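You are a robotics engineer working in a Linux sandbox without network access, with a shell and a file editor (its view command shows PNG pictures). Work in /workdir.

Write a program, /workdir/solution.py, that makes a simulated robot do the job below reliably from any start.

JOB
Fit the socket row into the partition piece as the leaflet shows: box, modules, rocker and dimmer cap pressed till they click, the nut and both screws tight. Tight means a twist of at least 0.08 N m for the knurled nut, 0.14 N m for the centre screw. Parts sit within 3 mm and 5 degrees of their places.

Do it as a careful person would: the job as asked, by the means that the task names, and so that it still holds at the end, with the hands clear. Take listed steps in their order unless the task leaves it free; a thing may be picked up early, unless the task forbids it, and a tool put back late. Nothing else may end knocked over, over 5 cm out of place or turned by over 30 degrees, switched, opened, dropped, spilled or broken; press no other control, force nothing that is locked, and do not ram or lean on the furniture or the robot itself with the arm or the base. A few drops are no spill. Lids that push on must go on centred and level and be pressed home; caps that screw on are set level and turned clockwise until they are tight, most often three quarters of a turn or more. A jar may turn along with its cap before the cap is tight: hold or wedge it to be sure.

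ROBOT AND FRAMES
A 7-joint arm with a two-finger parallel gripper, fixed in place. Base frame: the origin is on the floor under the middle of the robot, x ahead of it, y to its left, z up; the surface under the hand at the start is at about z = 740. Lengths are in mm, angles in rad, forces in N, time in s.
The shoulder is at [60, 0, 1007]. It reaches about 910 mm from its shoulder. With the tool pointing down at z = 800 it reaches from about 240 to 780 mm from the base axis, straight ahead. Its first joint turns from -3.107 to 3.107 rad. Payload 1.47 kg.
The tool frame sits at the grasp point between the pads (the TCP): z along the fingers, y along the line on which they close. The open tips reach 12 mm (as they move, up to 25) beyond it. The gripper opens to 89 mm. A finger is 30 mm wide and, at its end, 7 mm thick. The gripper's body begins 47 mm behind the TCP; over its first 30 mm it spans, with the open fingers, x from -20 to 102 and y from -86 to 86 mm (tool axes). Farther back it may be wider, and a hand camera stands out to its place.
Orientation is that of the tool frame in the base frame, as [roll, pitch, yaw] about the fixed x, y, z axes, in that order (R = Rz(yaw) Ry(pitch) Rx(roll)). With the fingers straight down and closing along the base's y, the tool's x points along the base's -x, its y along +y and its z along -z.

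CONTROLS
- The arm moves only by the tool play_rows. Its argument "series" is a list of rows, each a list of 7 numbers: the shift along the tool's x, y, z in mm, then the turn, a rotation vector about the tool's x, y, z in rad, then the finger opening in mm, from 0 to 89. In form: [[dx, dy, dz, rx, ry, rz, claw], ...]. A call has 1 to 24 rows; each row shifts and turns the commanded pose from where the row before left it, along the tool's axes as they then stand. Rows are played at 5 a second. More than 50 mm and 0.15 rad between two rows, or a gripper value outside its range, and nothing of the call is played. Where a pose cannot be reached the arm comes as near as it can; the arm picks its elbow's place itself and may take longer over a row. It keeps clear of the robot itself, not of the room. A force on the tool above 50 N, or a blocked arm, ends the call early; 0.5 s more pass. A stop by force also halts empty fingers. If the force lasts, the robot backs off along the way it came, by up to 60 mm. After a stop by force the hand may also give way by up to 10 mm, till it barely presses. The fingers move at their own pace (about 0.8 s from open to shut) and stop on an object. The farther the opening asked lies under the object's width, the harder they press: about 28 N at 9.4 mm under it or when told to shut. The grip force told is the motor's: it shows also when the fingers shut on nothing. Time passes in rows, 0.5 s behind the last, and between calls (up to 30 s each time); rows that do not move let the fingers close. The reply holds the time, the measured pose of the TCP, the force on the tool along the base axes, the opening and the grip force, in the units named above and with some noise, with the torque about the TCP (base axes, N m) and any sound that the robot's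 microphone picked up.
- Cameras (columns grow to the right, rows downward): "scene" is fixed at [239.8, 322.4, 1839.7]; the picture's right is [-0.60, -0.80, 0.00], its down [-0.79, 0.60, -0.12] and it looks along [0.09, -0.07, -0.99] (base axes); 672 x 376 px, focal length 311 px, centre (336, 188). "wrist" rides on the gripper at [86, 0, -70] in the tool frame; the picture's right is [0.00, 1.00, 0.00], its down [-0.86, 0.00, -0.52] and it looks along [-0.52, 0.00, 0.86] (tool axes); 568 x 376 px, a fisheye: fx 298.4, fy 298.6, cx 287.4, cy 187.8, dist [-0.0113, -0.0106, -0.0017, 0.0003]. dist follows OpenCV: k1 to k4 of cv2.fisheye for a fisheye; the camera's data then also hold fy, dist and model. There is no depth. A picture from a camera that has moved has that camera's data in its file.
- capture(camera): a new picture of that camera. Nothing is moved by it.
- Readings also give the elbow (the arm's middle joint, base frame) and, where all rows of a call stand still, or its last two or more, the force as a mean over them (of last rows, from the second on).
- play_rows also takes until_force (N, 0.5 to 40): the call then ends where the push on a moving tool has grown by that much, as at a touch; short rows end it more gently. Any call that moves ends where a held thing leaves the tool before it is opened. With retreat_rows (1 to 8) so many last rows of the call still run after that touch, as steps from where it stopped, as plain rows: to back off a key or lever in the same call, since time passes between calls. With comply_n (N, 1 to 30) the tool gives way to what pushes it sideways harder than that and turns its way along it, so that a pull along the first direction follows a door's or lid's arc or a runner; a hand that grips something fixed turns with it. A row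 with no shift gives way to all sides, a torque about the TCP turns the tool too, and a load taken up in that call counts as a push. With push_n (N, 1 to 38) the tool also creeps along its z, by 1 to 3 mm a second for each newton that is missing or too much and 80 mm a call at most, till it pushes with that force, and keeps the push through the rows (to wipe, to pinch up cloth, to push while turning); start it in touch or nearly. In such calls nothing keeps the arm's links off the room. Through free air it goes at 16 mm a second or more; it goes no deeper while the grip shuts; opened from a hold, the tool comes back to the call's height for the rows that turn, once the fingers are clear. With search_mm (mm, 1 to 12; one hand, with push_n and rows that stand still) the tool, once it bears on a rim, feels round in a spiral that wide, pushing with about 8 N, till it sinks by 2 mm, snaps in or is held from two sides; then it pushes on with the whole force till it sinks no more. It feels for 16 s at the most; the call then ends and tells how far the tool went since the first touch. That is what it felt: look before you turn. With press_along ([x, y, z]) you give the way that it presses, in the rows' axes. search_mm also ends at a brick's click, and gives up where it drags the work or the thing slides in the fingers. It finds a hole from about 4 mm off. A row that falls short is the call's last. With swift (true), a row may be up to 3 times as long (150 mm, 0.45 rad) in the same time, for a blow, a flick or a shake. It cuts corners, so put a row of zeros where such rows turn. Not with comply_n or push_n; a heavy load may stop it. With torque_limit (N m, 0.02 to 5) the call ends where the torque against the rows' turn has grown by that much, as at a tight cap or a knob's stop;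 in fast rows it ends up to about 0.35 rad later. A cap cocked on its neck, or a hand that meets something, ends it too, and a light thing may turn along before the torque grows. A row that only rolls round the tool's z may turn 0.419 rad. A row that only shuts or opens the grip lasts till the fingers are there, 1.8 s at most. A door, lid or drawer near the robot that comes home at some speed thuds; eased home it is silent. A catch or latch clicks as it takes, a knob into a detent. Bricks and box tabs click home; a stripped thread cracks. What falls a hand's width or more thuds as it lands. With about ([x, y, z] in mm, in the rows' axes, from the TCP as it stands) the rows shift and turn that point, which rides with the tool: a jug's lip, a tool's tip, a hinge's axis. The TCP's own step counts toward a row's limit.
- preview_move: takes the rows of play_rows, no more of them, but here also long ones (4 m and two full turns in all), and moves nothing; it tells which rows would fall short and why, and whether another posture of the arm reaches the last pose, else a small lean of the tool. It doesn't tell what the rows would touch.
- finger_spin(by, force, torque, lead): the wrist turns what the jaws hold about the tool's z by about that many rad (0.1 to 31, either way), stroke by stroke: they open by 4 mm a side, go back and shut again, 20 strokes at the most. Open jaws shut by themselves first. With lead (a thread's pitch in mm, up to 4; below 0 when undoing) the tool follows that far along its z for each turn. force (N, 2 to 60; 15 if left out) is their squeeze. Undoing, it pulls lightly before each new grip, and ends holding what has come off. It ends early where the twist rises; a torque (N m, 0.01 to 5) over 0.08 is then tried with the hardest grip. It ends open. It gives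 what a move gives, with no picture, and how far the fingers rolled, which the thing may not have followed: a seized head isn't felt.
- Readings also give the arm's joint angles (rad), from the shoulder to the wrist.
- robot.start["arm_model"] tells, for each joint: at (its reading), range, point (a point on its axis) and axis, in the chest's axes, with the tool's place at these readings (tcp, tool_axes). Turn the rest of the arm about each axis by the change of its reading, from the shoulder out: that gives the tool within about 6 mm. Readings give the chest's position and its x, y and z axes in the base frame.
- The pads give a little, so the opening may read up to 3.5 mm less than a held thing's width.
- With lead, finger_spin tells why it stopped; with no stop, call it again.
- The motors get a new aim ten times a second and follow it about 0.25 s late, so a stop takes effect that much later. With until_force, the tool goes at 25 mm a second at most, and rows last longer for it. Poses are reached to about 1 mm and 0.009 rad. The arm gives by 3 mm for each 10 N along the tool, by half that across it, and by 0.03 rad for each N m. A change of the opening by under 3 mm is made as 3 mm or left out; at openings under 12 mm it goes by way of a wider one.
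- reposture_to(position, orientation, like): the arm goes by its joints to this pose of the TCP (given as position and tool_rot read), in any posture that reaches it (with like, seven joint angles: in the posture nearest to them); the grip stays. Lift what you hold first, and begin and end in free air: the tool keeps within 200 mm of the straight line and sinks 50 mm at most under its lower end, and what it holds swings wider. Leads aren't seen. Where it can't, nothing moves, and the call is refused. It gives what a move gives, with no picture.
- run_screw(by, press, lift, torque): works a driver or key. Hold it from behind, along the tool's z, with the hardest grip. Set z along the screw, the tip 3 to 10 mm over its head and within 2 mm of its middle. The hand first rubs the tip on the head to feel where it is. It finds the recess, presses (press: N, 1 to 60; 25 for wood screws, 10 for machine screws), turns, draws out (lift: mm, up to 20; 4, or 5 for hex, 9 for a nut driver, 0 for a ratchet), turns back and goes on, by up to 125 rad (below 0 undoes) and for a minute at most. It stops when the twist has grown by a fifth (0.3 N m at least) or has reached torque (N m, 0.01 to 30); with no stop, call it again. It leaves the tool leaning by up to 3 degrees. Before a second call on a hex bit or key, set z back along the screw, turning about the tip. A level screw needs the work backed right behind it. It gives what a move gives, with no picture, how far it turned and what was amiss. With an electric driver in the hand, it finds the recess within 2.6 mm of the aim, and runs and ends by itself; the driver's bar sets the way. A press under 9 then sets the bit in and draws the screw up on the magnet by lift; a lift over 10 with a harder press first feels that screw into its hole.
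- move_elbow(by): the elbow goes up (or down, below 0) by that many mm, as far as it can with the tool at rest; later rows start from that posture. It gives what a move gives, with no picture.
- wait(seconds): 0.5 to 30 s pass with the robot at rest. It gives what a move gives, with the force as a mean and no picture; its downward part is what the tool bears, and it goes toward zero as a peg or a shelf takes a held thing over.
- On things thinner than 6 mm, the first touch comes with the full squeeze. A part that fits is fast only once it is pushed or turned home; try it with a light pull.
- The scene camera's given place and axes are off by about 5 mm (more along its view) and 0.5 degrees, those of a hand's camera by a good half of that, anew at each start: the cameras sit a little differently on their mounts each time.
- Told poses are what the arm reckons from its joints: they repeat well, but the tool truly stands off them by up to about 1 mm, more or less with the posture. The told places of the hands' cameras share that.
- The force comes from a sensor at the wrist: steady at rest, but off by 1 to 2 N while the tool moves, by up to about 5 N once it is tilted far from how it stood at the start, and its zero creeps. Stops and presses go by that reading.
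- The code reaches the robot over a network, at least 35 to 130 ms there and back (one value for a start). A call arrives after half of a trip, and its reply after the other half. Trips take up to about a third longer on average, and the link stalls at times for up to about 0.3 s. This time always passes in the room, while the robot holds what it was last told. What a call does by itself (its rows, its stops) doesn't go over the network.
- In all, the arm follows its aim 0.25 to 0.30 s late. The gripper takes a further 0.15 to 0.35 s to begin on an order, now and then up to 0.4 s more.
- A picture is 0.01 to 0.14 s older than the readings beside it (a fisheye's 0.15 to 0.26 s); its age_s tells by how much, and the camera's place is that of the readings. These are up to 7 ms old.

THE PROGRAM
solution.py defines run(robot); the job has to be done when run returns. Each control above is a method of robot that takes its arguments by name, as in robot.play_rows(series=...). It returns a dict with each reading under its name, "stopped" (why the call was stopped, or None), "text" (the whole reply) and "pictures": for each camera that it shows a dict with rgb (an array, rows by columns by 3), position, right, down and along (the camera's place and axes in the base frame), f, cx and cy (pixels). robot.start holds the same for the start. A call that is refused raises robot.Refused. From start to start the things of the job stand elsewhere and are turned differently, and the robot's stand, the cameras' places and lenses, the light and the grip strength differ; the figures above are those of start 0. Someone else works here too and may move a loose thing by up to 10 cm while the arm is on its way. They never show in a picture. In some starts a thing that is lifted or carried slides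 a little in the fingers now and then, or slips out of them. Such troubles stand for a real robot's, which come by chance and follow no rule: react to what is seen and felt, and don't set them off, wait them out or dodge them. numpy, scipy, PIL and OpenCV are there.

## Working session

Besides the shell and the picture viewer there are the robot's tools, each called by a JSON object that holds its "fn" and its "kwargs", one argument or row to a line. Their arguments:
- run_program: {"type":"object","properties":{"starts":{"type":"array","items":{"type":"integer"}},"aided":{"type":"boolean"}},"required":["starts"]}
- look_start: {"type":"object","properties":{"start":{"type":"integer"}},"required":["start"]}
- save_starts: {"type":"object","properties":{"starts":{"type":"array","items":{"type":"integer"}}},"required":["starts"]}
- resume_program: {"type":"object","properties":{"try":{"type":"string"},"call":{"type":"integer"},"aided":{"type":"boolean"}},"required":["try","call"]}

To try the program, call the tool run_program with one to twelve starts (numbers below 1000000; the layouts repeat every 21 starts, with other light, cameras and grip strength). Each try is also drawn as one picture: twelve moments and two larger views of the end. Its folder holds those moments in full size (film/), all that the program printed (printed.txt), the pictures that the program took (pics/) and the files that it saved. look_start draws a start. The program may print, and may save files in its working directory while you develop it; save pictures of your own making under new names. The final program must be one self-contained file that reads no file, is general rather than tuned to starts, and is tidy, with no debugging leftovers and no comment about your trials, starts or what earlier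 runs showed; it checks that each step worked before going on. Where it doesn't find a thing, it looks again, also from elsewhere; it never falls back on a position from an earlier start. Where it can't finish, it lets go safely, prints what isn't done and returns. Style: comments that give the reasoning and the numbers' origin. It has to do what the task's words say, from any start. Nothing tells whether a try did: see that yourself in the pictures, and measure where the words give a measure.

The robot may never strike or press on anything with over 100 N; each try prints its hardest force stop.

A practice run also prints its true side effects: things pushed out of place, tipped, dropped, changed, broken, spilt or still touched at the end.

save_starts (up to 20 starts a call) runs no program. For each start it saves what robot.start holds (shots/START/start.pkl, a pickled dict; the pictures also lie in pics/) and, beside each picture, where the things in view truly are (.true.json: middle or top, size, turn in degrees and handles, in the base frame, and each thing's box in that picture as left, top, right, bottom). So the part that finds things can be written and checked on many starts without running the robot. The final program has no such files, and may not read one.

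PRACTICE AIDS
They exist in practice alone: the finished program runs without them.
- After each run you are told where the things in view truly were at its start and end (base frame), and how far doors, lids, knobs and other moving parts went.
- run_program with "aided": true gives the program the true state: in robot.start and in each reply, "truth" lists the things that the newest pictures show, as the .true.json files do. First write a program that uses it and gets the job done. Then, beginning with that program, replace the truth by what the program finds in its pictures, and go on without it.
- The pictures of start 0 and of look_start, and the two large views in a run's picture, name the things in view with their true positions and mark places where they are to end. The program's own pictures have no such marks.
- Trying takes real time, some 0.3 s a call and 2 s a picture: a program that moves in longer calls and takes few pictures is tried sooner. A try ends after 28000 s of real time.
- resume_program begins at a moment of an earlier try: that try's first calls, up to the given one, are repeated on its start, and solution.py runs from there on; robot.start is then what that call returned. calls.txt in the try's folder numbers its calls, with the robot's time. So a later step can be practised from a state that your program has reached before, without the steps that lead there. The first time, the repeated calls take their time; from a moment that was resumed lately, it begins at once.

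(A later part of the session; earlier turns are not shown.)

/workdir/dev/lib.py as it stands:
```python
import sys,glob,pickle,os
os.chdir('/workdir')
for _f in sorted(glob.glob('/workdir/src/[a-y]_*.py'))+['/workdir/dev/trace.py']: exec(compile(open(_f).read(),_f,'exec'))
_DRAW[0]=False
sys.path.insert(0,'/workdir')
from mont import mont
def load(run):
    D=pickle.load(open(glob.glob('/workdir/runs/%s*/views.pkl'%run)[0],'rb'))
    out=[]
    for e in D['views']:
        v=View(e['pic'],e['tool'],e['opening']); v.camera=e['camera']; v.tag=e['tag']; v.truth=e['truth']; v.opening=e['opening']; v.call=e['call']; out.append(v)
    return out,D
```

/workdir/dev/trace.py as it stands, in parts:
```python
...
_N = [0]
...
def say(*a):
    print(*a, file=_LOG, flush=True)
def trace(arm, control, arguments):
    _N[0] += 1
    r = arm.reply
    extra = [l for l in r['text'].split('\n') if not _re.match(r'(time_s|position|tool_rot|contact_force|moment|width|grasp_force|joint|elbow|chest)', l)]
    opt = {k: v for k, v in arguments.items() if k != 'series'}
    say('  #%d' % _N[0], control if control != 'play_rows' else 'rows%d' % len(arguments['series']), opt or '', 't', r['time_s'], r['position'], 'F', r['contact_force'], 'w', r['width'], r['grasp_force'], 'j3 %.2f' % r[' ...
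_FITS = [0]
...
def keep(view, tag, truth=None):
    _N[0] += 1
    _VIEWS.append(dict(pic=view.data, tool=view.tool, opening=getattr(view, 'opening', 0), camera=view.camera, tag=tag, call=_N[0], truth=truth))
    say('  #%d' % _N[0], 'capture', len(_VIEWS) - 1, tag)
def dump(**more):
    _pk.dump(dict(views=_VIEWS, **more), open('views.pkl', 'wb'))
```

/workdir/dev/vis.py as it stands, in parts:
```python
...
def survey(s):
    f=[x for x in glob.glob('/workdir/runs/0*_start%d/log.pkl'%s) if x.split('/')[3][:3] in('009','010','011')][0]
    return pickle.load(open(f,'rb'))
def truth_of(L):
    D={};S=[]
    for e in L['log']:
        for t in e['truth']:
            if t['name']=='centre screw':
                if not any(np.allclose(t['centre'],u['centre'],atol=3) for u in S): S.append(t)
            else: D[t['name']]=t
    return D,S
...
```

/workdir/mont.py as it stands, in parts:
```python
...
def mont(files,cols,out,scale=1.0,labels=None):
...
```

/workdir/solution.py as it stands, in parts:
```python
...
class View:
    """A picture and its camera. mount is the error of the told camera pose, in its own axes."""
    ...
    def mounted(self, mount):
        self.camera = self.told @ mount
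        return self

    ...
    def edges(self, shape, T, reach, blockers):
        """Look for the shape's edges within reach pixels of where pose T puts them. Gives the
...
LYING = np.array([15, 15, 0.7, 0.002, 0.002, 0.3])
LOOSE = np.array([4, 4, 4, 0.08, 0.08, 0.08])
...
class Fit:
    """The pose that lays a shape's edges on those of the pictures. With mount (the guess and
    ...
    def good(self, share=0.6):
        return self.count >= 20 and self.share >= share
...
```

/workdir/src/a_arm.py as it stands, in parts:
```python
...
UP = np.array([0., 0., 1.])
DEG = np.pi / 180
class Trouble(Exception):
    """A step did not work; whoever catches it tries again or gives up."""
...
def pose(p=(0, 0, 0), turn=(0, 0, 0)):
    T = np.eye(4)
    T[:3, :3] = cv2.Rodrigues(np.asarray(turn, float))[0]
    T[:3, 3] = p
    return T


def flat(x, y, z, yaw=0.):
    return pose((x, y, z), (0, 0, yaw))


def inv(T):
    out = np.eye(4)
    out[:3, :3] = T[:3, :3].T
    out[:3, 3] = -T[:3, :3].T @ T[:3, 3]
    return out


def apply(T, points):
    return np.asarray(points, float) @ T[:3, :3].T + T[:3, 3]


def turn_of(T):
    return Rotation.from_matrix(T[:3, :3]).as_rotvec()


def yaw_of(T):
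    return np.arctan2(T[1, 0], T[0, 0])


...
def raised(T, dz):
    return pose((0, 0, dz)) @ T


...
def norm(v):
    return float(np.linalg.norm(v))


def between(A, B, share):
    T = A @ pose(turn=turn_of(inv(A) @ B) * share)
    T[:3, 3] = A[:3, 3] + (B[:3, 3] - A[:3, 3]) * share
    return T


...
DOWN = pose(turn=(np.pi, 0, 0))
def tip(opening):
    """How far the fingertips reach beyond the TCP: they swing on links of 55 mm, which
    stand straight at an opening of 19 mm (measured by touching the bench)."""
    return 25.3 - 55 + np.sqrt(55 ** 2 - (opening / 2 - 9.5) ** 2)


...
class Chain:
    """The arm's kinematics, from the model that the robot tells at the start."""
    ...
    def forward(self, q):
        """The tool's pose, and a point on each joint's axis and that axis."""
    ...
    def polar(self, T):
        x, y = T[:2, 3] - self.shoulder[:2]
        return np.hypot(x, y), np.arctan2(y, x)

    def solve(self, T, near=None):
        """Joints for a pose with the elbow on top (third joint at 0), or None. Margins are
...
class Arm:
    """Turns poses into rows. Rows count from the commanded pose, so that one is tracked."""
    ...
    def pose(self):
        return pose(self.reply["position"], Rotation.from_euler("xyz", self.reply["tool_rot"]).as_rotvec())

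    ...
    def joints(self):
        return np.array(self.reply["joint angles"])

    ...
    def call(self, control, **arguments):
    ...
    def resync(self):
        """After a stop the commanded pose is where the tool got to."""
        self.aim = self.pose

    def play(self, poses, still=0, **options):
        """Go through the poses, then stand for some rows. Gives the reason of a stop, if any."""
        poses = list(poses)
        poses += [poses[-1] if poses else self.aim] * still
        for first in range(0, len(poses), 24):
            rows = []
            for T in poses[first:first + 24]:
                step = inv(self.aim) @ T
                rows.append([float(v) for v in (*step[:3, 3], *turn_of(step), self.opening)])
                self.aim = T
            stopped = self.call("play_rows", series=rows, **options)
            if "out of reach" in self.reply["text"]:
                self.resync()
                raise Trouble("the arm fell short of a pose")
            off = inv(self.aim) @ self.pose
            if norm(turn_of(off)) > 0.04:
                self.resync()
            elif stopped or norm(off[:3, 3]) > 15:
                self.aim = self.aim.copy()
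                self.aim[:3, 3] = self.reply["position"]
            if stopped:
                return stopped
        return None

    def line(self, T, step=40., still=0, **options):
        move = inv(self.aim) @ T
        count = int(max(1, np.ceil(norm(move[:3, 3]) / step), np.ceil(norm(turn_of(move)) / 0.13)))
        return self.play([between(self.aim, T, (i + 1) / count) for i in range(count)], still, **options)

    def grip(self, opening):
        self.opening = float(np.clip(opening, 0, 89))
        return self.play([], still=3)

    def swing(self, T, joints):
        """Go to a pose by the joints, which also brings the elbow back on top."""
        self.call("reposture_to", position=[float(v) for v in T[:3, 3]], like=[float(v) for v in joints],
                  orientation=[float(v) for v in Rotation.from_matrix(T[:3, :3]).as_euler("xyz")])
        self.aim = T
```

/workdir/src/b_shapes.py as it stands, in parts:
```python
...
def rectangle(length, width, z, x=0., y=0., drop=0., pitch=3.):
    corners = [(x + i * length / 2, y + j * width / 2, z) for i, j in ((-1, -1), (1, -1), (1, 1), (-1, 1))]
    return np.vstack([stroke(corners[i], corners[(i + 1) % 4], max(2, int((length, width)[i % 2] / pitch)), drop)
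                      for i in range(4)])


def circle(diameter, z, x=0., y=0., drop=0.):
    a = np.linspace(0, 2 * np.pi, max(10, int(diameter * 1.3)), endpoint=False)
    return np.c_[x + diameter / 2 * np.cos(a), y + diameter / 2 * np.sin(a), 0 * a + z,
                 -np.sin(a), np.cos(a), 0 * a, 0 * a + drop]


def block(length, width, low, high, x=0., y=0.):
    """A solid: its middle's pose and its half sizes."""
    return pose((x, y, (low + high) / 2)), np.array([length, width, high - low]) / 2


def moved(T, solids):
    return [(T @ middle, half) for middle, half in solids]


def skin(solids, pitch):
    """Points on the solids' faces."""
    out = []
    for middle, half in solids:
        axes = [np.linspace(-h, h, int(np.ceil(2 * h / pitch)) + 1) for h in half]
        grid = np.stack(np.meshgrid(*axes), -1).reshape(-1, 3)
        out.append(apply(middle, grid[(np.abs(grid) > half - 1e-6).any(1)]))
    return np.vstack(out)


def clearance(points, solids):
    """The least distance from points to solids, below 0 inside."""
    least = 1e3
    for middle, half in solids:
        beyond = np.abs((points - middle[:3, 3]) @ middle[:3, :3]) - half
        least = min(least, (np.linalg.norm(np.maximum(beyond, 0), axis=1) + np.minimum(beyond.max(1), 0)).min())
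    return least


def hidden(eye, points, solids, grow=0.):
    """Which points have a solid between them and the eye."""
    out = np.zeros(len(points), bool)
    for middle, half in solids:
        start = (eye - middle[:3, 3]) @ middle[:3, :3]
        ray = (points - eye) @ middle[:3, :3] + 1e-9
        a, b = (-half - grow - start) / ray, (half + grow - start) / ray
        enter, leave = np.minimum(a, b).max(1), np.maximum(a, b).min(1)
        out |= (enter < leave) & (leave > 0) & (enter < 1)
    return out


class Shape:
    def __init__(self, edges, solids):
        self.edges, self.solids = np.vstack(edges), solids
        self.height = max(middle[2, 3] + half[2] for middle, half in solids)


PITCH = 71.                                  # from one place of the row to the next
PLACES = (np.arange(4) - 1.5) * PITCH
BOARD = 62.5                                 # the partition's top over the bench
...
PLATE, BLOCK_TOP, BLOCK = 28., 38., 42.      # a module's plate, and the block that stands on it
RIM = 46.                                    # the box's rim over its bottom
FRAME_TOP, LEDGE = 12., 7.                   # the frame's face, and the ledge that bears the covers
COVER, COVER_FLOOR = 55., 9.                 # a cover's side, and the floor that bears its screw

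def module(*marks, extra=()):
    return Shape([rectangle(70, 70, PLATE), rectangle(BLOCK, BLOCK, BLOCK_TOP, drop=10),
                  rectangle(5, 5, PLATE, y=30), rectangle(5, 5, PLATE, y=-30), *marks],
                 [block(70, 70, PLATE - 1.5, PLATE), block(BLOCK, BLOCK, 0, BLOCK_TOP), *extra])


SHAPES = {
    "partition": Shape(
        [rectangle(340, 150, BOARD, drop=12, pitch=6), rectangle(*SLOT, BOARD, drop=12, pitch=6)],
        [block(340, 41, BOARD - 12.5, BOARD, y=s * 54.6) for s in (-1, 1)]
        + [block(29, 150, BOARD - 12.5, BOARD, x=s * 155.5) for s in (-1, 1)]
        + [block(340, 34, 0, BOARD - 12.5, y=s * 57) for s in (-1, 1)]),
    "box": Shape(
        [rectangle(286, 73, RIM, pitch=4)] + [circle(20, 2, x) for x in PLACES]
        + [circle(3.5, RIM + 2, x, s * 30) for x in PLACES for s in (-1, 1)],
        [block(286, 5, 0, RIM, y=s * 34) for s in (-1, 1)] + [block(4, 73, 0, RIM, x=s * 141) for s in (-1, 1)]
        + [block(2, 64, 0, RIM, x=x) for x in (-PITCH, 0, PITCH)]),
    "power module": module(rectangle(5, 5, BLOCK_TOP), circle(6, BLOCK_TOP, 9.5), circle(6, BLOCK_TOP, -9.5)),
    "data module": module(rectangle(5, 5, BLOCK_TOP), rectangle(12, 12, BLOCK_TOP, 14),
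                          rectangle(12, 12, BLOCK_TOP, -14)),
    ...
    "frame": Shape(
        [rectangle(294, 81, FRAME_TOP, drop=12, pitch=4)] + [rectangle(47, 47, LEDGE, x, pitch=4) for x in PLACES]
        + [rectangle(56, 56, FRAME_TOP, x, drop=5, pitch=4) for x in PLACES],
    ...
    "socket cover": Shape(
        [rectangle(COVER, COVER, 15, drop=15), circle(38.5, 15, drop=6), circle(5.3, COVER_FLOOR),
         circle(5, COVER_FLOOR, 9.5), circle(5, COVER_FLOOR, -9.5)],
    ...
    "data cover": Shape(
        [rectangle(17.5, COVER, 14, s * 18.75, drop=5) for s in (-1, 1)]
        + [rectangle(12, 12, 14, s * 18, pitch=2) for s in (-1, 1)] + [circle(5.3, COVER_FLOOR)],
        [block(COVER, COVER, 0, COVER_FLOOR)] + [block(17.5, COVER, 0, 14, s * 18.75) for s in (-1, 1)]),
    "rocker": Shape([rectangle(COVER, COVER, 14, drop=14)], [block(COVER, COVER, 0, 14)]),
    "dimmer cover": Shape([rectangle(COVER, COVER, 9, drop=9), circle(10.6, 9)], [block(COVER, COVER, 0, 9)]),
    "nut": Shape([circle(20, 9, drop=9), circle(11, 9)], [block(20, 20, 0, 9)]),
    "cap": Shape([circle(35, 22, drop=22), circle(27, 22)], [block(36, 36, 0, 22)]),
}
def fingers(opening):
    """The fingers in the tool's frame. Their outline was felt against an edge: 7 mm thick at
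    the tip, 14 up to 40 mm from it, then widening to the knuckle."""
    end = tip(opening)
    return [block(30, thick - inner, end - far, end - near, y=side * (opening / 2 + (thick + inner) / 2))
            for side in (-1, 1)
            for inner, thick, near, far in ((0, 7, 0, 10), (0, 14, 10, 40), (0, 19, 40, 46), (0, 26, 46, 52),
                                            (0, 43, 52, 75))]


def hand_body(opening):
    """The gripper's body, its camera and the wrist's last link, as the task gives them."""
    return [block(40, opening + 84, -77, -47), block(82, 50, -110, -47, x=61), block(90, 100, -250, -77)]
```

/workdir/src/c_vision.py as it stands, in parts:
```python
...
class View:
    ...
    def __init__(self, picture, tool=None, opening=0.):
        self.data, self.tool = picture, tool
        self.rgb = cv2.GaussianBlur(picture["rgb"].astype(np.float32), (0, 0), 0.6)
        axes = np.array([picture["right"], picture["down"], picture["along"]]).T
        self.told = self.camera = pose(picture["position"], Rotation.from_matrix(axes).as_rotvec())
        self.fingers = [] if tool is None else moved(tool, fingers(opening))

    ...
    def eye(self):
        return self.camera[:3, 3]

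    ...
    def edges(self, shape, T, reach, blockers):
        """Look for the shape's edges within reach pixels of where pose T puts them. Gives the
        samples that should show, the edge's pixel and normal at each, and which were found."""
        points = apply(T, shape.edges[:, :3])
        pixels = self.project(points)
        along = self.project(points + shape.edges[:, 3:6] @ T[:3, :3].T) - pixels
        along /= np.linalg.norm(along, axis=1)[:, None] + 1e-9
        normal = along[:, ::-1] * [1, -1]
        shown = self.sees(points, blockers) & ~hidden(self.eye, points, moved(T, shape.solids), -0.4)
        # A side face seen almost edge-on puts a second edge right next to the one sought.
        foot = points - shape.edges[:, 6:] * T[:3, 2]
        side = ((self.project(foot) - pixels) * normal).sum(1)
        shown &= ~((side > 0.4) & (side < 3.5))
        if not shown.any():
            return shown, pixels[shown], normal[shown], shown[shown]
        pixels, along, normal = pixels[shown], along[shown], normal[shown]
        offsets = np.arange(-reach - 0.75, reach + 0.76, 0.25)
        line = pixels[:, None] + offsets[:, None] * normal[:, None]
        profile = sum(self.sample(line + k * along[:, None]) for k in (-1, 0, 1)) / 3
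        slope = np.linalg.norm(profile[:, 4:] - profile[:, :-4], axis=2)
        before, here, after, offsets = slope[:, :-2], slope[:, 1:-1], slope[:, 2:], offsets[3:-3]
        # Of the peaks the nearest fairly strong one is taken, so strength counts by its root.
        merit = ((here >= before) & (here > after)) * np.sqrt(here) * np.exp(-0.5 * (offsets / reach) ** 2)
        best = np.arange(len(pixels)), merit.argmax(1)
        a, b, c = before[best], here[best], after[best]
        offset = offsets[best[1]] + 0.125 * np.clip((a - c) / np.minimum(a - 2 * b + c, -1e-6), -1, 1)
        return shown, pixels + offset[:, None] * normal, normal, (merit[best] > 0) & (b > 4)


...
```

```bash
cd /workdir && python3 - <<'E'
s=open('src/b_shapes.py').read()
a=s.index('def block('); b=s.index('class Shape:')
s=s[:a]+'''def block(length, width, low, high, x=0., y=0.):
    """A solid is the matrix that takes the cube from -1 to 1 to it, so poses move it."""
    return pose((x, y, (low + high) / 2)) @ np.diag([length / 2, width / 2, (high - low) / 2, 1])


def beam(a, b, half):
    """A solid round the line from a to b."""
    solid = pose((a + b) / 2, Rotation.align_vectors([b - a], [UP])[0].as_rotvec())
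    return solid @ np.diag([half, half, norm(b - a) / 2 + half / 2, 1])


def clearance(A, B, enough=40.):
    """The least gap between two sets of solids, by separating axes; below 0 they overlap."""
    apart = A[:, None, :3, 3] - B[None, :, :3, 3]
    size = [np.linalg.norm(S[:, :3, :3], axis=(1, 2)) for S in (A, B)]
    i, j = np.nonzero(np.linalg.norm(apart, axis=2) < size[0][:, None] + size[1] + enough)
    if not len(i):
        return enough
    a, b = A[i, :3, :3].swapaxes(1, 2), B[j, :3, :3].swapaxes(1, 2)
    axes = np.concatenate([a, b, np.cross(a[:, :, None], b[:, None]).reshape(-1, 9, 3)], 1)
    axes /= np.linalg.norm(axes, axis=2, keepdims=True) + 1e-9
    spans = np.abs(axes @ np.concatenate([a, b], 1).swapaxes(1, 2)).sum(2)
    gaps = np.abs((axes * apart[i, j, None]).sum(2)) - spans
    return min(enough, np.where(spans > 1e-3, gaps, -1e3).max(1).min())


def lowest(solids):
    return (solids[:, 2, 3] - np.abs(solids[:, 2, :3]).sum(1)).min()


def hidden(eye, points, solids, grow=0.):
    """Which points have a solid between them and the eye."""
    if not len(solids):
        return np.zeros(len(points), bool)
    half = np.linalg.norm(solids[:, :3, :3], axis=1)[:, None]
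    axes = solids[:, :3, :3] / half
    start = (eye - solids[:, None, :3, 3]) @ axes
    ray = (points - eye) @ axes + 1e-9
    a, b = (-half - grow - start) / ray, (half + grow - start) / ray
    enter, leave = np.minimum(a, b).max(2), np.maximum(a, b).min(2)
    return ((enter < leave) & (leave > 0) & (enter < 1)).any(0)


'''+s[b:]
s=s.replace('''        self.edges, self.solids = np.vstack(edges), solids
        self.height = max(middle[2, 3] + half[2] for middle, half in solids)''','''        self.edges, self.solids = np.vstack(edges), np.array(solids)
        self.height = (self.solids[:, 2, 3] + np.abs(self.solids[:, 2, :3]).sum(1)).max()''')
s=s.replace("RIM = 46. ","RIM = 45. ")
a=s.index('    "box": Shape('); b=s.index('    "power module"')
s=s[:a]+'''    "box": Shape(
        [rectangle(286.6, 73.2, RIM, pitch=4), rectangle(276.4, 62.8, RIM, pitch=4)]
        + [circle(20, 3, x) for x in PLACES],
        [block(286, 5, 0, RIM, y=s * 34) for s in (-1, 1)] + [block(5, 73, 0, RIM, x=s * 140.7) for s in (-1, 1)]
        + [block(2, 64, 0, RIM - 3, x=x) for x in (-PITCH, 0, PITCH)]
        + [block(7, 7, 0, RIM + 1, x, s * 30) for x in PLACES for s in (-1, 1)]),
'''+s[b:]
s=s.replace("rectangle(294, 81, FRAME_TOP, drop=12, pitch=4)","rectangle(292.4, 79.4, FRAME_TOP, drop=12, pitch=4)")
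s=s.replace("circle(38.5, 15, drop=6)","circle(38.1, 15, drop=6)")
s=s.replace("[rectangle(17.5, COVER, 14, s * 18.75, drop=5) for s in (-1, 1)]","[rectangle(16.8, 53.8, 14, s * 18.3, drop=5) for s in (-1, 1)]")
s=s.replace('Shape([rectangle(COVER, COVER, 14, drop=14)]','Shape([rectangle(52.8, 53.1, 12.8, drop=13)]')
s=s.replace("[circle(20, 9, drop=9), circle(11, 9)], [block(20, 20, 0, 9)]","[circle(21, 9, drop=9), circle(12, 9)], [block(21, 21, 0, 9)]")
s=s.replace('''    return [block(30, thick - inner, end - far, end - near, y=side * (opening / 2 + (thick + inner) / 2))
            for side in (-1, 1)
            for inner, thick, near, far in ((0, 7, 0, 10), (0, 14, 10, 40), (0, 19, 40, 46), (0, 26, 46, 52),
                                            (0, 43, 52, 75))]''','''    steps = (7, 0, 10), (14, 10, 40), (19, 40, 46), (26, 46, 52), (43, 52, 75)
    return np.array([block(30, thick, end - far, end - near, y=side * (opening + thick) / 2)
                     for side in (-1, 1) for thick, near, far in steps])''')
s=s.replace('''    return [block(40, opening + 84, -77, -47), block(82, 50, -110, -47, x=61), block(90, 100, -250, -77)]''','''    return np.array([block(40, opening + 84, -77, -47), block(82, 50, -110, -47, x=61), block(90, 100, -250, -77)])''')
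s=s.replace('''    "cap": Shape(''','''    "leaflet": Shape([rectangle(420, 193, 0)], [block(420, 193, 0, 4), pose((0, 0, 0))]),
    "driver": Shape([rectangle(42, 42, 226)], [block(42, 42, 92, 226), block(6, 6, 6, 92)]),
    "tool block": Shape([rectangle(100, 80, 70)], [block(80, 100, 0, 70)]),
    "cap": Shape(''')
open('src/b_shapes.py','w').write(s)
s=open('src/c_vision.py').read()
s=s.replace("moved(tool, fingers(opening))","tool @ fingers(opening)").replace("moved(T, shape.solids)","T @ shape.solids")
s=s.replace("self.data, self.tool = picture, tool","self.data, self.tool, self.opening = picture, tool, opening")
open('src/c_vision.py','w').write(s)
E
cat > dev/c7.py <<'E'
from meas import *
import vis
part=pickle.load(open('dev/part.pkl','rb'))
ims=[]
for s in (10,3):
    L=vis.survey(s); D,S=vis.truth_of(L); print(D['socket row leaflet'],D.get('tool block'))
    ims+=[e['pic']['rgb'][...,::-1] for e in L['log'] if e['cam']=='wrist']
    print([(e['p'].round().tolist()) for e in L['log'] if e['cam']=='wrist'])
mont(ims,4,'v/a.png',0.8)
E
cd dev; python3 c7.py; cat m2.py | head -50
```

```text
{'name': 'socket row leaflet', 'centre': [785.0, -146.0, 873.0], 'size': [420.0, 193.0, 265.0], 'yaw': -95.0, 'tilt': 0, 'foot_top_z': [740.0, 1005.0]} {'name': 'tool block', 'centre': [595.0, 330.0, 775.0], 'size': [105.0, 70.0, 70.0], 'yaw': 0.0, 'tilt': 0, 'foot_top_z': [740.0, 810.0]}
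[[397.0, 194.0, 1036.0], [398.0, -26.0, 965.0], [398.0, -246.0, 965.0], [397.0, -466.0, 966.0], [529.0, -466.0, 956.0], [530.0, -245.0, 955.0], [529.0, -27.0, 957.0], [517.0, 195.0, 1024.0], [476.0, -278.0, 924.0], [475.0, 5.0, 922.0]]
{'name': 'socket row leaflet', 'centre': [627.0, 589.0, 873.0], 'size': [420.0, 193.0, 265.0], 'yaw': -40.0, 'tilt': 0, 'foot_top_z': [740.0, 1005.0]} {'name': 'tool block', 'centre': [152.0, 760.0, 775.0], 'size': [105.0, 70.0, 70.0], 'yaw': 45.0, 'tilt': 0, 'foot_top_z': [740.0, 810.0]}
[[61.0, 546.0, 1036.0], [216.0, 391.0, 965.0], [372.0, 235.0, 965.0], [527.0, 79.0, 966.0], [621.0, 173.0, 956.0], [465.0, 328.0, 956.0], [309.0, 484.0, 956.0], [146.0, 631.0, 1025.0], [450.0, 269.0, 922.0], [249.0, 469.0, 922.0]]
from vis import *
import ba
np.set_printoptions(precision=2,suppress=True,linewidth=200)
L=pickle.load(open('../runs/012_start10/log.pkl','rb'))['log']
Vs=[V(e['pic']) for e in L]; M=ba.matches(Vs)
def res(x):
    for v in Vs: v.set(x[:6]*[1,1,1,.001,.001,.001])
    return np.concatenate([ba.epi(Vs[i],Vs[j],a,b) for i,j,a,b in M])
r=least_squares(res,np.zeros(6),loss='soft_l1',f_scale=0.3); res(r.x); print(r.x,np.median(np.abs(r.fun)),len(r.fun))
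T={t['name']:t for e in L for t in e['truth']}
ims=[]
def go(name,f,x0,c=None,yaw=None,idx=None):
    if c is None: c=T[name]['centre']; yaw=T[name]['yaw']
    W=[v for v,e in zip(Vs,L) if e['tag']==name] if idx is None else [Vs[i] for i in idx]
    model=lambda x: place(f(x[3:]),x[0],x[1],740,x[2]/100)
    x,e,n=fit(W,model,[c[0],c[1],np.radians(yaw)*100,*x0],reaches=(4,3,2,1.5,1.5))
    print(name,c[:2],yaw,'->',x[:2],round(np.degrees(x[2]/100),1),x[3:],round(e,2),n)
    v=W[1]; im=cv2.resize(v.rgb[...,::-1],None,fx=3,fy=3,interpolation=cv2.INTER_CUBIC)
    for q in v.proj(model(x)[:,:3]): cv2.circle(im,tuple(int(k) for k in (q+.5)*3),1,(255,0,255),-1)
    ims.append(im[564-240:564+240,861-240:861+240])
vs=np.vstack
go('socket cover',lambda p: vs([rect(p[0],p[0],p[1]),circ(p[2],p[1]),circ(p[3],p[4],n=12),circ(p[5],p[4],p[6],0,n=10),circ(p[5],p[4],-p[6],0,n=10)]),[55,15,39,5.5,9,5,9.5])
go('data cover',lambda p: vs([rect(p[2],p[0],p[1],p[0]/2-p[2]/2),rect(p[2],p[0],p[1],-p[0]/2+p[2]/2),circ(p[3],p[4],n=12),rect(p[5],p[5],p[1],p[6],n=5),rect(p[5],p[5],p[1],-p[6],n=5)]),[55,14,17.5,5.5,9,12,18.5])
go('dimmer cover',lambda p: vs([rect(p[0],p[0],p[1]),circ(p[2],p[1])]),[55,9,11])
go('switch rocker',lambda p: vs([rect(p[0],p[0],p[1])]),[55,14])
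go('power module',lambda p: vs([rect(p[0],p[0],p[1]),rect(p[2],p[2],p[3]),rect(p[4],p[4],p[1],0,p[5],n=4),rect(p[4],p[4],p[1],0,-p[5],n=4),rect(p[6],p[6],p[3],n=4),circ(p[7],p[3],p[8],n=10),circ(p[7],p[3],-p[8],n=10)]),[70,29,45,38,5,30,5,6,9.5])
go('dimmer module',lambda p: vs([rect(p[0],p[0],p[1]),rect(p[2],p[2],p[3]),circ(p[4],p[5],n=10)]),[70,29,45,38,6,60])
go('knurled nut',lambda p: vs([circ(p[0],p[1]),circ(p[2],p[1])]),[20,9,11])
go('cavity box',lambda p: vs([rect(p[0],p[1],p[2],n=60),rect(p[3],p[4],p[2],n=60),rect(p[5],58,p[6],n=0,m=10)[:,:]]+[circ(p[7],p[8],(i-1.5)*p[9]) for i in range(4)]+[circ(p[10],p[11],(i-1.5)*p[9],j*p[12],n=8) for i in range(4) for j in(-1,1)]),[286,73,47,277,63,1.6,46,20,2,71,4,49,30])
go('four-way frame',lambda p: vs([rect(p[0],p[1],p[2],n=60)]+[rect(p[3],p[3],p[2],(i-1.5)*p[4]) for i in range(4)]+[rect(p[5],p[5],p[6],(i-1.5)*p[4]) for i in range(4)]),[294,81,12,56,71,48,7])
from mont import mont
mont(ims,5,'../v/a.png',0.8)
```

View /workdir/v/a.png

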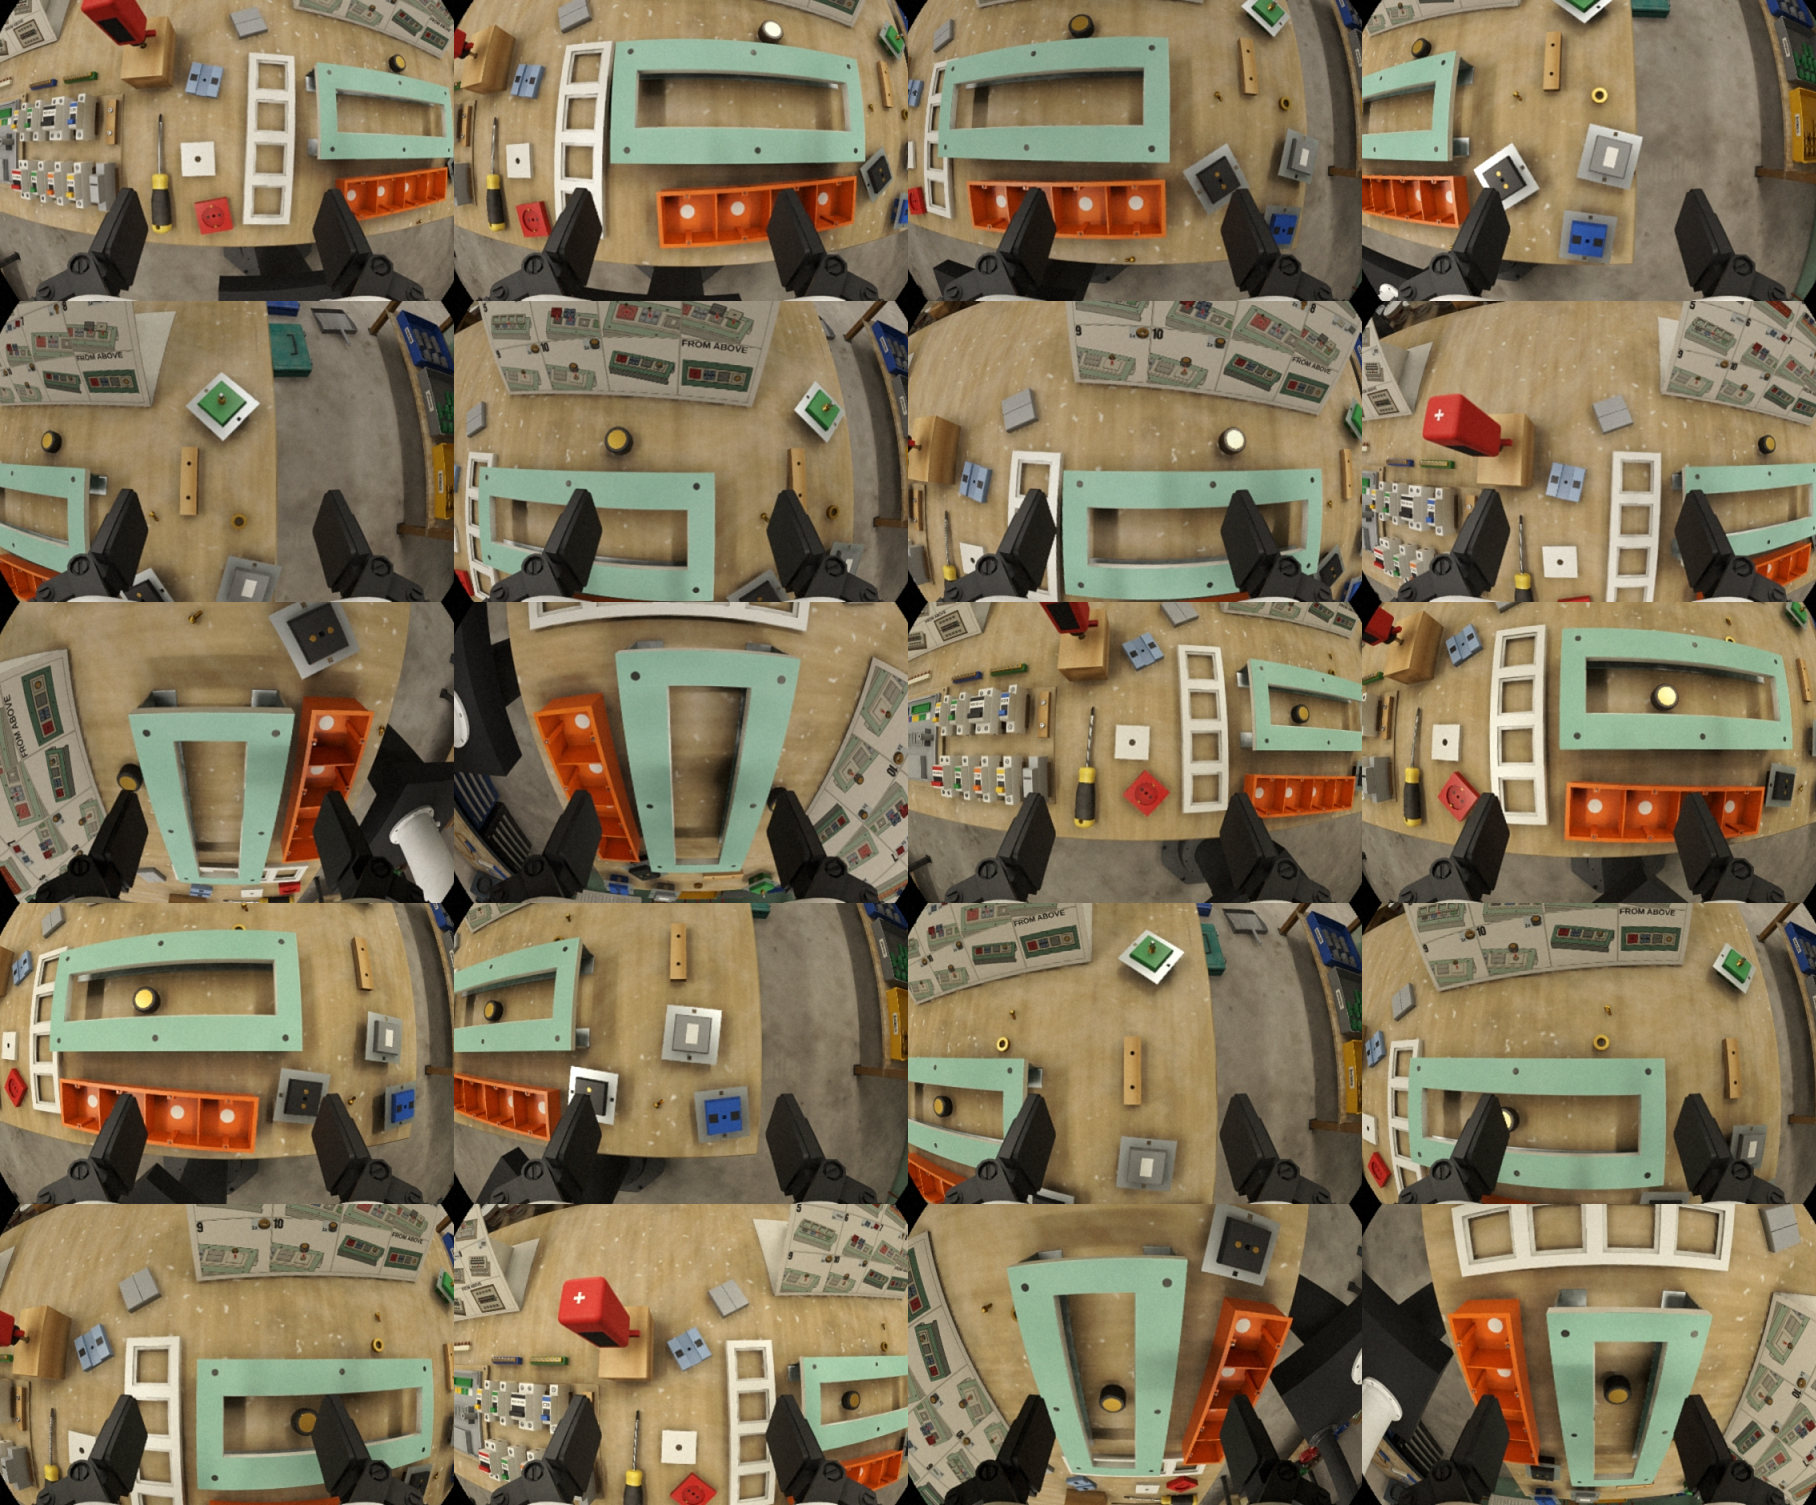

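```bash
cd /workdir && python3 - <<'E'
s=open('src/b_shapes.py').read()
s=s.replace('''    "leaflet": Shape([rectangle(420, 193, 0)], [block(420, 193, 0, 4), pose((0, 0, 0))]),
''','''    # The leaflet leans back from its front edge, which is its origin; the slab stands for its prop too.
    "leaflet": Shape([apply_edges(LEANING, rectangle(420, 316, 0, y=158, pitch=8))],
                     [LEANING @ block(420, 316, -60, 0, y=158), block(420, 90, 0, 160, y=150)]),
''')
s=s.replace("[block(80, 100, 0, 70)]","[block(70, 105, 0, 70)]").replace("rectangle(100, 80, 70)","rectangle(70, 105, 70)")
s=s.replace('''def block(''','''def apply_edges(T, edges):
    return np.c_[apply(T, edges[:, :3]), edges[:, 3:6] @ T[:3, :3].T, edges[:, 6]]


def block(''',1)
s=s.replace('''

def module(''','''LEANING = pose(turn=(57 * DEG, 0, 0))        # the leaflet's slope


def module(''',1)
open('src/b_shapes.py','w').write(s)
s=open('src/a_arm.py').read()
a=s.index('    def play('); 
s=s[:a]+'''    def play(self, poses, still=0, **options):
        """Go through the poses, then stand for some rows. Gives the reason of a stop, if any."""
        poses = list(poses)
        poses += [poses[-1] if poses else self.aim] * still
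        for first in range(0, len(poses), 24):
            rows = []
            for T in poses[first:first + 24]:
                step = inv(self.aim) @ T
                rows.append([float(v) for v in (*step[:3, 3], *turn_of(step), self.opening)])
                self.aim = T
            stopped = self.call("play_rows", series=rows, **options)
            if "out of reach" in self.reply["text"]:
                self.resync()
                raise Trouble("the arm fell short of a pose")
            if stopped or "push_n" in options:
                self.resync()
            if stopped:
                return stopped
        return None

    def line(self, T, step=40., still=0, **options):
        move = inv(self.aim) @ T
        count = int(max(1, np.ceil(norm(move[:3, 3]) / step), np.ceil(norm(turn_of(move)) / 0.13)))
        return self.play([between(self.aim, T, (i + 1) / count) for i in range(count)], still, **options)

    def lift(self, by, step=40., **options):
        return self.line(raised(self.aim, by), step, **options)

    def grip(self, opening):
        self.opening = float(np.clip(opening, 0, 89))
        return self.play([], still=3)

    def swing(self, T, joints):
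        """Go to a pose by the joints, which also brings the elbow back on top."""
        self.call("reposture_to", position=[float(v) for v in T[:3, 3]], like=[float(v) for v in joints],
                  orientation=[float(v) for v in Rotation.from_matrix(T[:3, :3]).as_euler("xyz")])
        self.aim = T
        if self.reply["stopped"]:
            self.resync()
            raise Trouble("the arm was stopped on its way")
'''
s=s.replace('''        """After a stop the commanded pose is where the tool got to."""
        self.aim = self.pose''','''        """After a stop the commanded pose is where the tool got to. Its turn is kept unless
        that changed, since the readings' turn is coarser than the tracked one."""
        turned = norm(turn_of(inv(self.aim) @ self.pose)) > 0.03
        self.aim = self.pose if turned else pose(self.reply["position"], turn_of(self.aim))''')
open('src/a_arm.py','w').write(s)
E
cat > src/e_bench.py <<'E'


# ---------------------------------------------------------------- the bench

def shape_of(name):
    return SHAPES["screw" if "screw" in name else name]


class Bench:
    """Knows where the things are, and moves and looks without hitting them."""

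    def __init__(self, robot):
        self.robot, self.arm = robot, Arm(robot)
        self.chain = self.arm.chain
        self.mount = np.eye(4)
        self.level = 740.                    # the task's figure, until the partition is touched
        self.at = {}                         # name: pose, of all that is not in the hand
        self.held, self.in_hand = None, None

    def solids(self, *but):
        found = [T @ shape_of(name).solids for name, T in self.at.items() if name not in but]
        return np.concatenate(found) if found else np.zeros((0, 4, 4))

    def carried(self, T):
        return T @ self.in_hand @ shape_of(self.held).solids if self.held else np.zeros((0, 4, 4))

    def links(self, q):
        """The forearm and the wrist, which are about 100 mm thick."""
        _, points, _ = self.chain.forward(q)
        return np.array([beam(points[3], points[4], 50), beam(points[4], points[6], 45)])

    def room(self, q, solids):
        """How far the arm, the hand and its load are from everything at these joints."""
        T, width = self.chain.forward(q)[0], self.arm.width
        moving = np.concatenate([T @ fingers(width), T @ hand_body(width), self.carried(T), self.links(q)])
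        return min(clearance(moving, solids), lowest(moving) - self.level)

    def aloft(self, q):
        """Joints for the tool pulled in and up, over everything, with the same bearing and roll."""
        bearing = self.chain.polar(self.chain.forward(q)[0])[1]
        x, y = self.chain.shoulder[:2] + 400 * np.array([np.cos(bearing), np.sin(bearing)])
        high = self.chain.solve(flat(x, y, self.level + 380 + 130 * (self.held == "driver"), bearing) @ DOWN)
        return np.r_[high[:6], q[6]]

    def travel(self, T):
        """Go to a pose in free air, by way of higher ones if the direct way is too tight."""
        start, goal, solids = self.arm.joints, self.chain.solve(T), self.solids()
        if goal is None:
            raise Trouble("a pose is out of reach")
        ends = min(self.room(start, solids), self.room(goal, solids))

        def room(way):
            return min(self.room(a + (b - a) * share, solids) for a, b in zip(way, way[1:])
                       for share in np.linspace(0, 1, 3 + int(np.abs(b - a).max() / 0.1)))

        for way in ([start, goal], [start, self.aloft(goal), goal], [start, self.aloft(start), goal],
                    [start, self.aloft(start), self.aloft(goal), goal]):
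            if room(way) >= min(25, 0.8 * ends):
                break
        for q in way[1:-1]:
            self.arm.swing(self.chain.forward(q)[0], q)
        self.arm.swing(T, goal)

    def snap(self):
        """A wrist picture. It may be 0.26 s old and the arm 0.3 s late, so stand first."""
        self.arm.play([], still=1)
        reply = self.robot.capture(camera="wrist")
        view = View(reply["pictures"]["wrist"], self.arm.pose, self.arm.width).mounted(self.mount)
        keep(view, self.held, reply.get("truth"))
        return view

    def blockers(self, view, *but):
        return np.concatenate([self.solids(*but), self.carried(view.tool)])

    def refit(self, name, view, spread=LYING, reach=8.):
        """Correct a thing's place from a picture. False if it is not where it was."""
        fit = Fit(shape_of(name), self.at[name], [view], spread, reach, self.blockers(view, name))
        if fit.good():
            self.at[name] = fit.pose
        return fit.good()
E
cat > src/f_hand.py <<'E'


# ---------------------------------------------------------------- taking and putting

class Grip:
    """A way to hold a part: the camera's heading in the part's frame, the width between the
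    pads, and how high over the part's foot the fingertips end. fits: it can be fitted so."""

    def __init__(self, heading, width, low, fits=True, x=0., y=0.):
        self.heading, self.width, self.low, self.fits, self.x, self.y = heading * DEG, width, low, fits, x, y

    def tool(self, tilt=0., slide=0.):
        """The tool in the part's frame. A tilt about the closing line keeps the pads flat on
        the part and brings the wrist nearer; then the pads' low corner is set on the middle."""
        ends = pose((slide + 22 * np.sin(tilt), 0, self.low + 15 * abs(np.sin(tilt))), (0, -tilt, 0))
        return flat(self.x, self.y, 0, self.heading) @ ends @ DOWN @ pose((0, 0, -tip(self.width)))


def square(width, low, across_fits=True):
    return [Grip(heading, width, low, heading % 180 == 90 or across_fits) for heading in (0, 90, 180, 270)]


def round_about(width, low):
    return [Grip(heading, width, low) for heading in range(0, 360, 15)]


GRIPS = {
    # The box hangs level from its middle divider; outside it the fingers would meet the board.
    "box": [Grip(heading, 2, 20) for heading in (90, 270)],
    # Across the row the fingers would land on the box's pins.
    **{name: square(BLOCK, PLATE + 1.5, False) for name in SHAPES if "module" in name},
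    "frame": [Grip(heading, 81, 3) for heading in (0, 180)] + [Grip(heading, 24, 1.5, False) for heading in (90, 270)],
    "socket cover": square(COVER, 7), "data cover": square(COVER, 7), "rocker": square(COVER, 7),
    "dimmer cover": square(COVER, 5.5), "nut": round_about(21, 2.5), "cap": round_about(36, 8)}

HOVER = 90.       # the tool looks from this far over a grip; the fingertips then clear the partition


class Hand(Bench):

    def reachable(self, T, *rises):
        q = self.chain.solve(T)
        return q is not None and all(self.chain.solve(raised(T, rise), q) is not None for rise in rises)

    def play_left(self, T, opening, width, solids):
        """The least gap round the hand while it comes down on a grip and shuts."""
        hand = np.concatenate([T @ pose((0, 0, tip(width) - tip(opening))) @ fingers(opening), T @ hand_body(opening)])
        return min(clearance(raised(hand, rise), solids, 6.) for rise in (0, 8, 20, 40, 65))

    def plan_grip(self, name):
        """The cheapest grip with room for the hand: grip, tool in the part's frame, opening, and
        whether the part can be fitted from it."""
        solids, options = self.solids(name), []
        for grip in GRIPS[name]:
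            for tilt in np.array([0, 12, 24, 36, 48, -12, -24]) * DEG:
                for slide in (0, 8, -8):
                    fits = grip.fits and tilt == 0 and slide == 0
                    options.append((10 * (not fits) + 10 * abs(tilt) + abs(slide) / 4, grip, grip.tool(tilt, slide), fits))
        best, least = None, 1e3
        for cost, grip, tool, fits in sorted(options, key=lambda option: option[0]):
            T = self.at[name] @ tool
            if cost >= least or not self.reachable(T, HOVER):
                continue
            for margin in (8, 5, 3):
                opening = min(89, grip.width + 2 * margin)
                gap = min(self.play_left(T, opening, grip.width, solids), margin - 1.5)
                total = cost + 4 / max(gap, 1e-3) + 0.1 * abs(self.chain.solve(T)[6])
                if gap > 0.5 and total < least:
                    best, least = (grip, tool, opening, fits), total
        if best is None:
            raise Trouble(f"there is no room to grip the {name}")
        return best

    def take(self, name):
        """Pick a part up. Gives whether it can be fitted from this grip."""
        arm = self.arm
        for _ in range(8):
            grip, tool, opening, fits = self.plan_grip(name)
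            hover = raised(self.at[name] @ tool, HOVER)
            arm.grip(89)
            self.travel(hover)
            if not self.refit(name, self.snap()):
                self.find_again(name)
                continue
            T = self.at[name] @ tool
            if norm(T[:2, 3] - hover[:2, 3]) > 4 or norm(turn_of(inv(T) @ hover)) > 0.06:
                continue
            arm.grip(opening)
            arm.line(raised(T, HOVER - 15))
            if arm.line(T, step=6, until_force=6):
                arm.line(hover)
                continue
            arm.grip(0)
            # The pads give, so the opening reads up to 3.5 mm less than the width.
            if -4.5 < arm.width - grip.width < 2.5:
                self.held, self.in_hand = name, inv(tool)
                del self.at[name]
                if not arm.line(hover, step=25) and self.still_held(self.snap()):
                    return fits
                self.lost()
            arm.grip(opening)
            arm.line(hover)
        raise Trouble(f"the {name} could not be picked up")

    def still_held(self, view, spread=LOOSE):
        """Measure how the part sits in the fingers."""
        fit = Fit(shape_of(self.held), view.tool @ self.in_hand, [view], spread, 8.)
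        if fit.good(0.5):
            self.in_hand = inv(view.tool) @ fit.pose
        return fit.good(0.5)

    def lost(self):
        T = self.arm.pose @ self.in_hand
        self.at[self.held], self.held = flat(*T[:2, 3], self.level, yaw_of(T)), None

    def let_go(self, margin=5.):
        self.at[self.held], self.held = self.arm.pose @ self.in_hand, None
        self.arm.grip(max(self.arm.width + 3 + 2 * margin, 16))

    def find_again(self, name):
        raise Trouble(f"the {name} is not found")
E
cat > dev/aid.py <<'E'
NAMES={'cavity box':'box','four-way frame':'frame','switch rocker':'rocker','knurled nut':'nut','dimmer cap':'cap','electric cross screwdriver':'driver','socket row leaflet':'leaflet','tool block':'tool block'}
def aided_world(b,layout):
    import sys,pickle,glob
    f=[x for x in glob.glob('/workdir/runs/0*_start%d/log.pkl'%layout) if x.split('/')[3][:3] in('009','010','011')][0]
    L=pickle.load(open(f,'rb')); x=pickle.load(open('/workdir/dev/part.pkl','rb'))[layout]
    b.at['partition']=flat(x[0],x[1],740,x[3]/100); S=[]
    for e in L['log']:
        for t in e['truth']:
            n=NAMES.get(t['name'],t['name'])
            if n=='centre screw':
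                if not any(np.allclose(t['centre'],u['centre'],atol=3) for u in S): S.append(t)
            elif n in SHAPES:
                b.at[n]=flat(*t['centre'][:2],740,t['yaw']*DEG)
                if n=='leaflet': b.at[n]=b.at[n]@pose((0,-96,0))
    for n in('driver','tool block'): b.at[n]=b.at['partition']@pose((-440,100,0))
    b.screws=S
def save(b,tag):
    d={k:v for k,v in b.__dict__.items() if k not in('robot','arm','chain')}
    _pk.dump((d,b.chain.__dict__,b.arm.aim,b.arm.opening,_N[0]),open('state_%s.pkl'%tag.replace(' ','_'),'wb')); say('== saved',tag,'at call',_N[0])
def restore(cls,robot,run,tag):
    import glob
    d,ch,aim,opening,n=_pk.load(open(glob.glob('/workdir/runs/%s*/state_%s.pkl'%(run,tag.replace(' ','_')))[0],'rb'))
    b=cls.__new__(cls); b.__dict__.update(d); b.robot=robot; b.chain=Chain.__new__(Chain); b.chain.__dict__.update(ch)
    a=b.arm=Arm.__new__(Arm); a.robot,a.chain,a.reply,a.heard,a.aim,a.opening=robot,b.chain,robot.start,'',aim,opening; _N[0]=n
    a.play([],1); return b
E
cat > dev/t2.py <<'E'
def hover_align(b,name,mate,target,above):
    arm=b.arm
    for i in range(3):
        v=b.snap(); b.still_held(v); b.refit(mate,v,np.array([2,2,.5,.003,.003,.02]),4)
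        goal=b.at[mate]@target; err=inv(goal)@v.tool@b.in_hand
        say('err',err[:3,3],turn_of(err)/DEG)
        T=goal@inv(b.in_hand)
        arm.line(raised(T,above))
        if norm(err[:2,3])<0.8 and abs(err[2,3]-above)<2: break
    return T
def go_over(b,goal,rise):
    opts=[g@inv(b.in_hand) for g in (goal,goal@flat(0,0,0,np.pi))]
    qs=[b.chain.solve(T) for T in opts]; k=int(np.argmin([9 if q is None else abs(q[6]) for q in qs]))
    if k: b.in_hand=b.in_hand@flat(0,0,0,np.pi)
    b.travel(raised(goal@inv(b.in_hand),rise))
def probe(b,T,above,past=4,f=6):
    arm=b.arm
    arm.line(raised(T,-past),step=2,until_force=f,still=1); say('first stop at',arm.pose[2,3]-T[2,3])
def press(b,T,forces=(10,20,30,38)):
    arm=b.arm
    for f in forces:
        arm.heard=''; arm.play([],8,push_n=f); say('push',f,'z',arm.pose[2,3]-T[2,3],'F',arm.force)
        if 'click' in arm.heard: break
def run(robot):
  try:
    b=Hand(robot); arm=b.arm; aided_world(b,10); b.mount=_pk.load(open('/workdir/dev/mount10.pkl','rb')); b.level=739.8
    for n in b.at: b.at[n]=raised(b.at[n],-0.2)
    b.take('box'); save(b,'box held')
    target=pose((0,0,BOARD-RIM+1.5))
    go_over(b,b.at['partition']@target,80)
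    T=hover_align(b,'box','partition',target,52); probe(b,T,52); b.snap(); press(b,T); arm.lift(2); b.still_held(b.snap()); b.let_go(); arm.lift(90); arm.grip(89)
    b.refit('box',b.snap(),LOOSE); say('box in partition',(inv(b.at['partition'])@b.at['box'])[:3,3]); save(b,'box in')
    for i,n in enumerate(('power module','data module')):
        b.take(n); target=pose((PLACES[i],0,RIM-PLATE+1.5)); go_over(b,b.at['box']@target,80)
        T=hover_align(b,n,'box',target,34); probe(b,T,34); b.snap(); press(b,T); arm.lift(2); b.let_go(); arm.lift(90); arm.grip(89)
        b.refit(n,b.snap(),LOOSE); say(n,'in box',(inv(b.at['box'])@b.at[n])[:3,3]); save(b,n)
  finally: dump()
E
cat > build.sh <<'E'
#!/bin/bash
# build.sh main.py : development build with tracing
cd /workdir; cat src/[a-y]_*.py dev/trace.py dev/aid.py "$@" > solution.py
E
python3 - <<'E'
s=open('/workdir/dev/trace.py').read()
s=s.replace("opt = {k: v for k, v in arguments.items() if k != 'series'}","opt = {k: v for k, v in arguments.items() if k not in ('series','position','like','orientation')}")
s=s.replace("' | '.join(extra)[:400])","_short(' | '.join(extra)))")
s=s.replace("def trace(arm","""def _short(t):
    t=t.replace('the force on the tool changed by as much as was asked; the commanded pose now lies on the row\\'s line, as far along as the tool got','FORCE')
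    return _re.sub(r'mean force: \\[.*?\\]','',t)[:400]
def trace(arm""")
open('/workdir/dev/trace.py','w').write(s)
E
./build.sh dev/t2.py; python3 -c "import ast;ast.parse(open('solution.py').read())"
```

```text
(no output)
```

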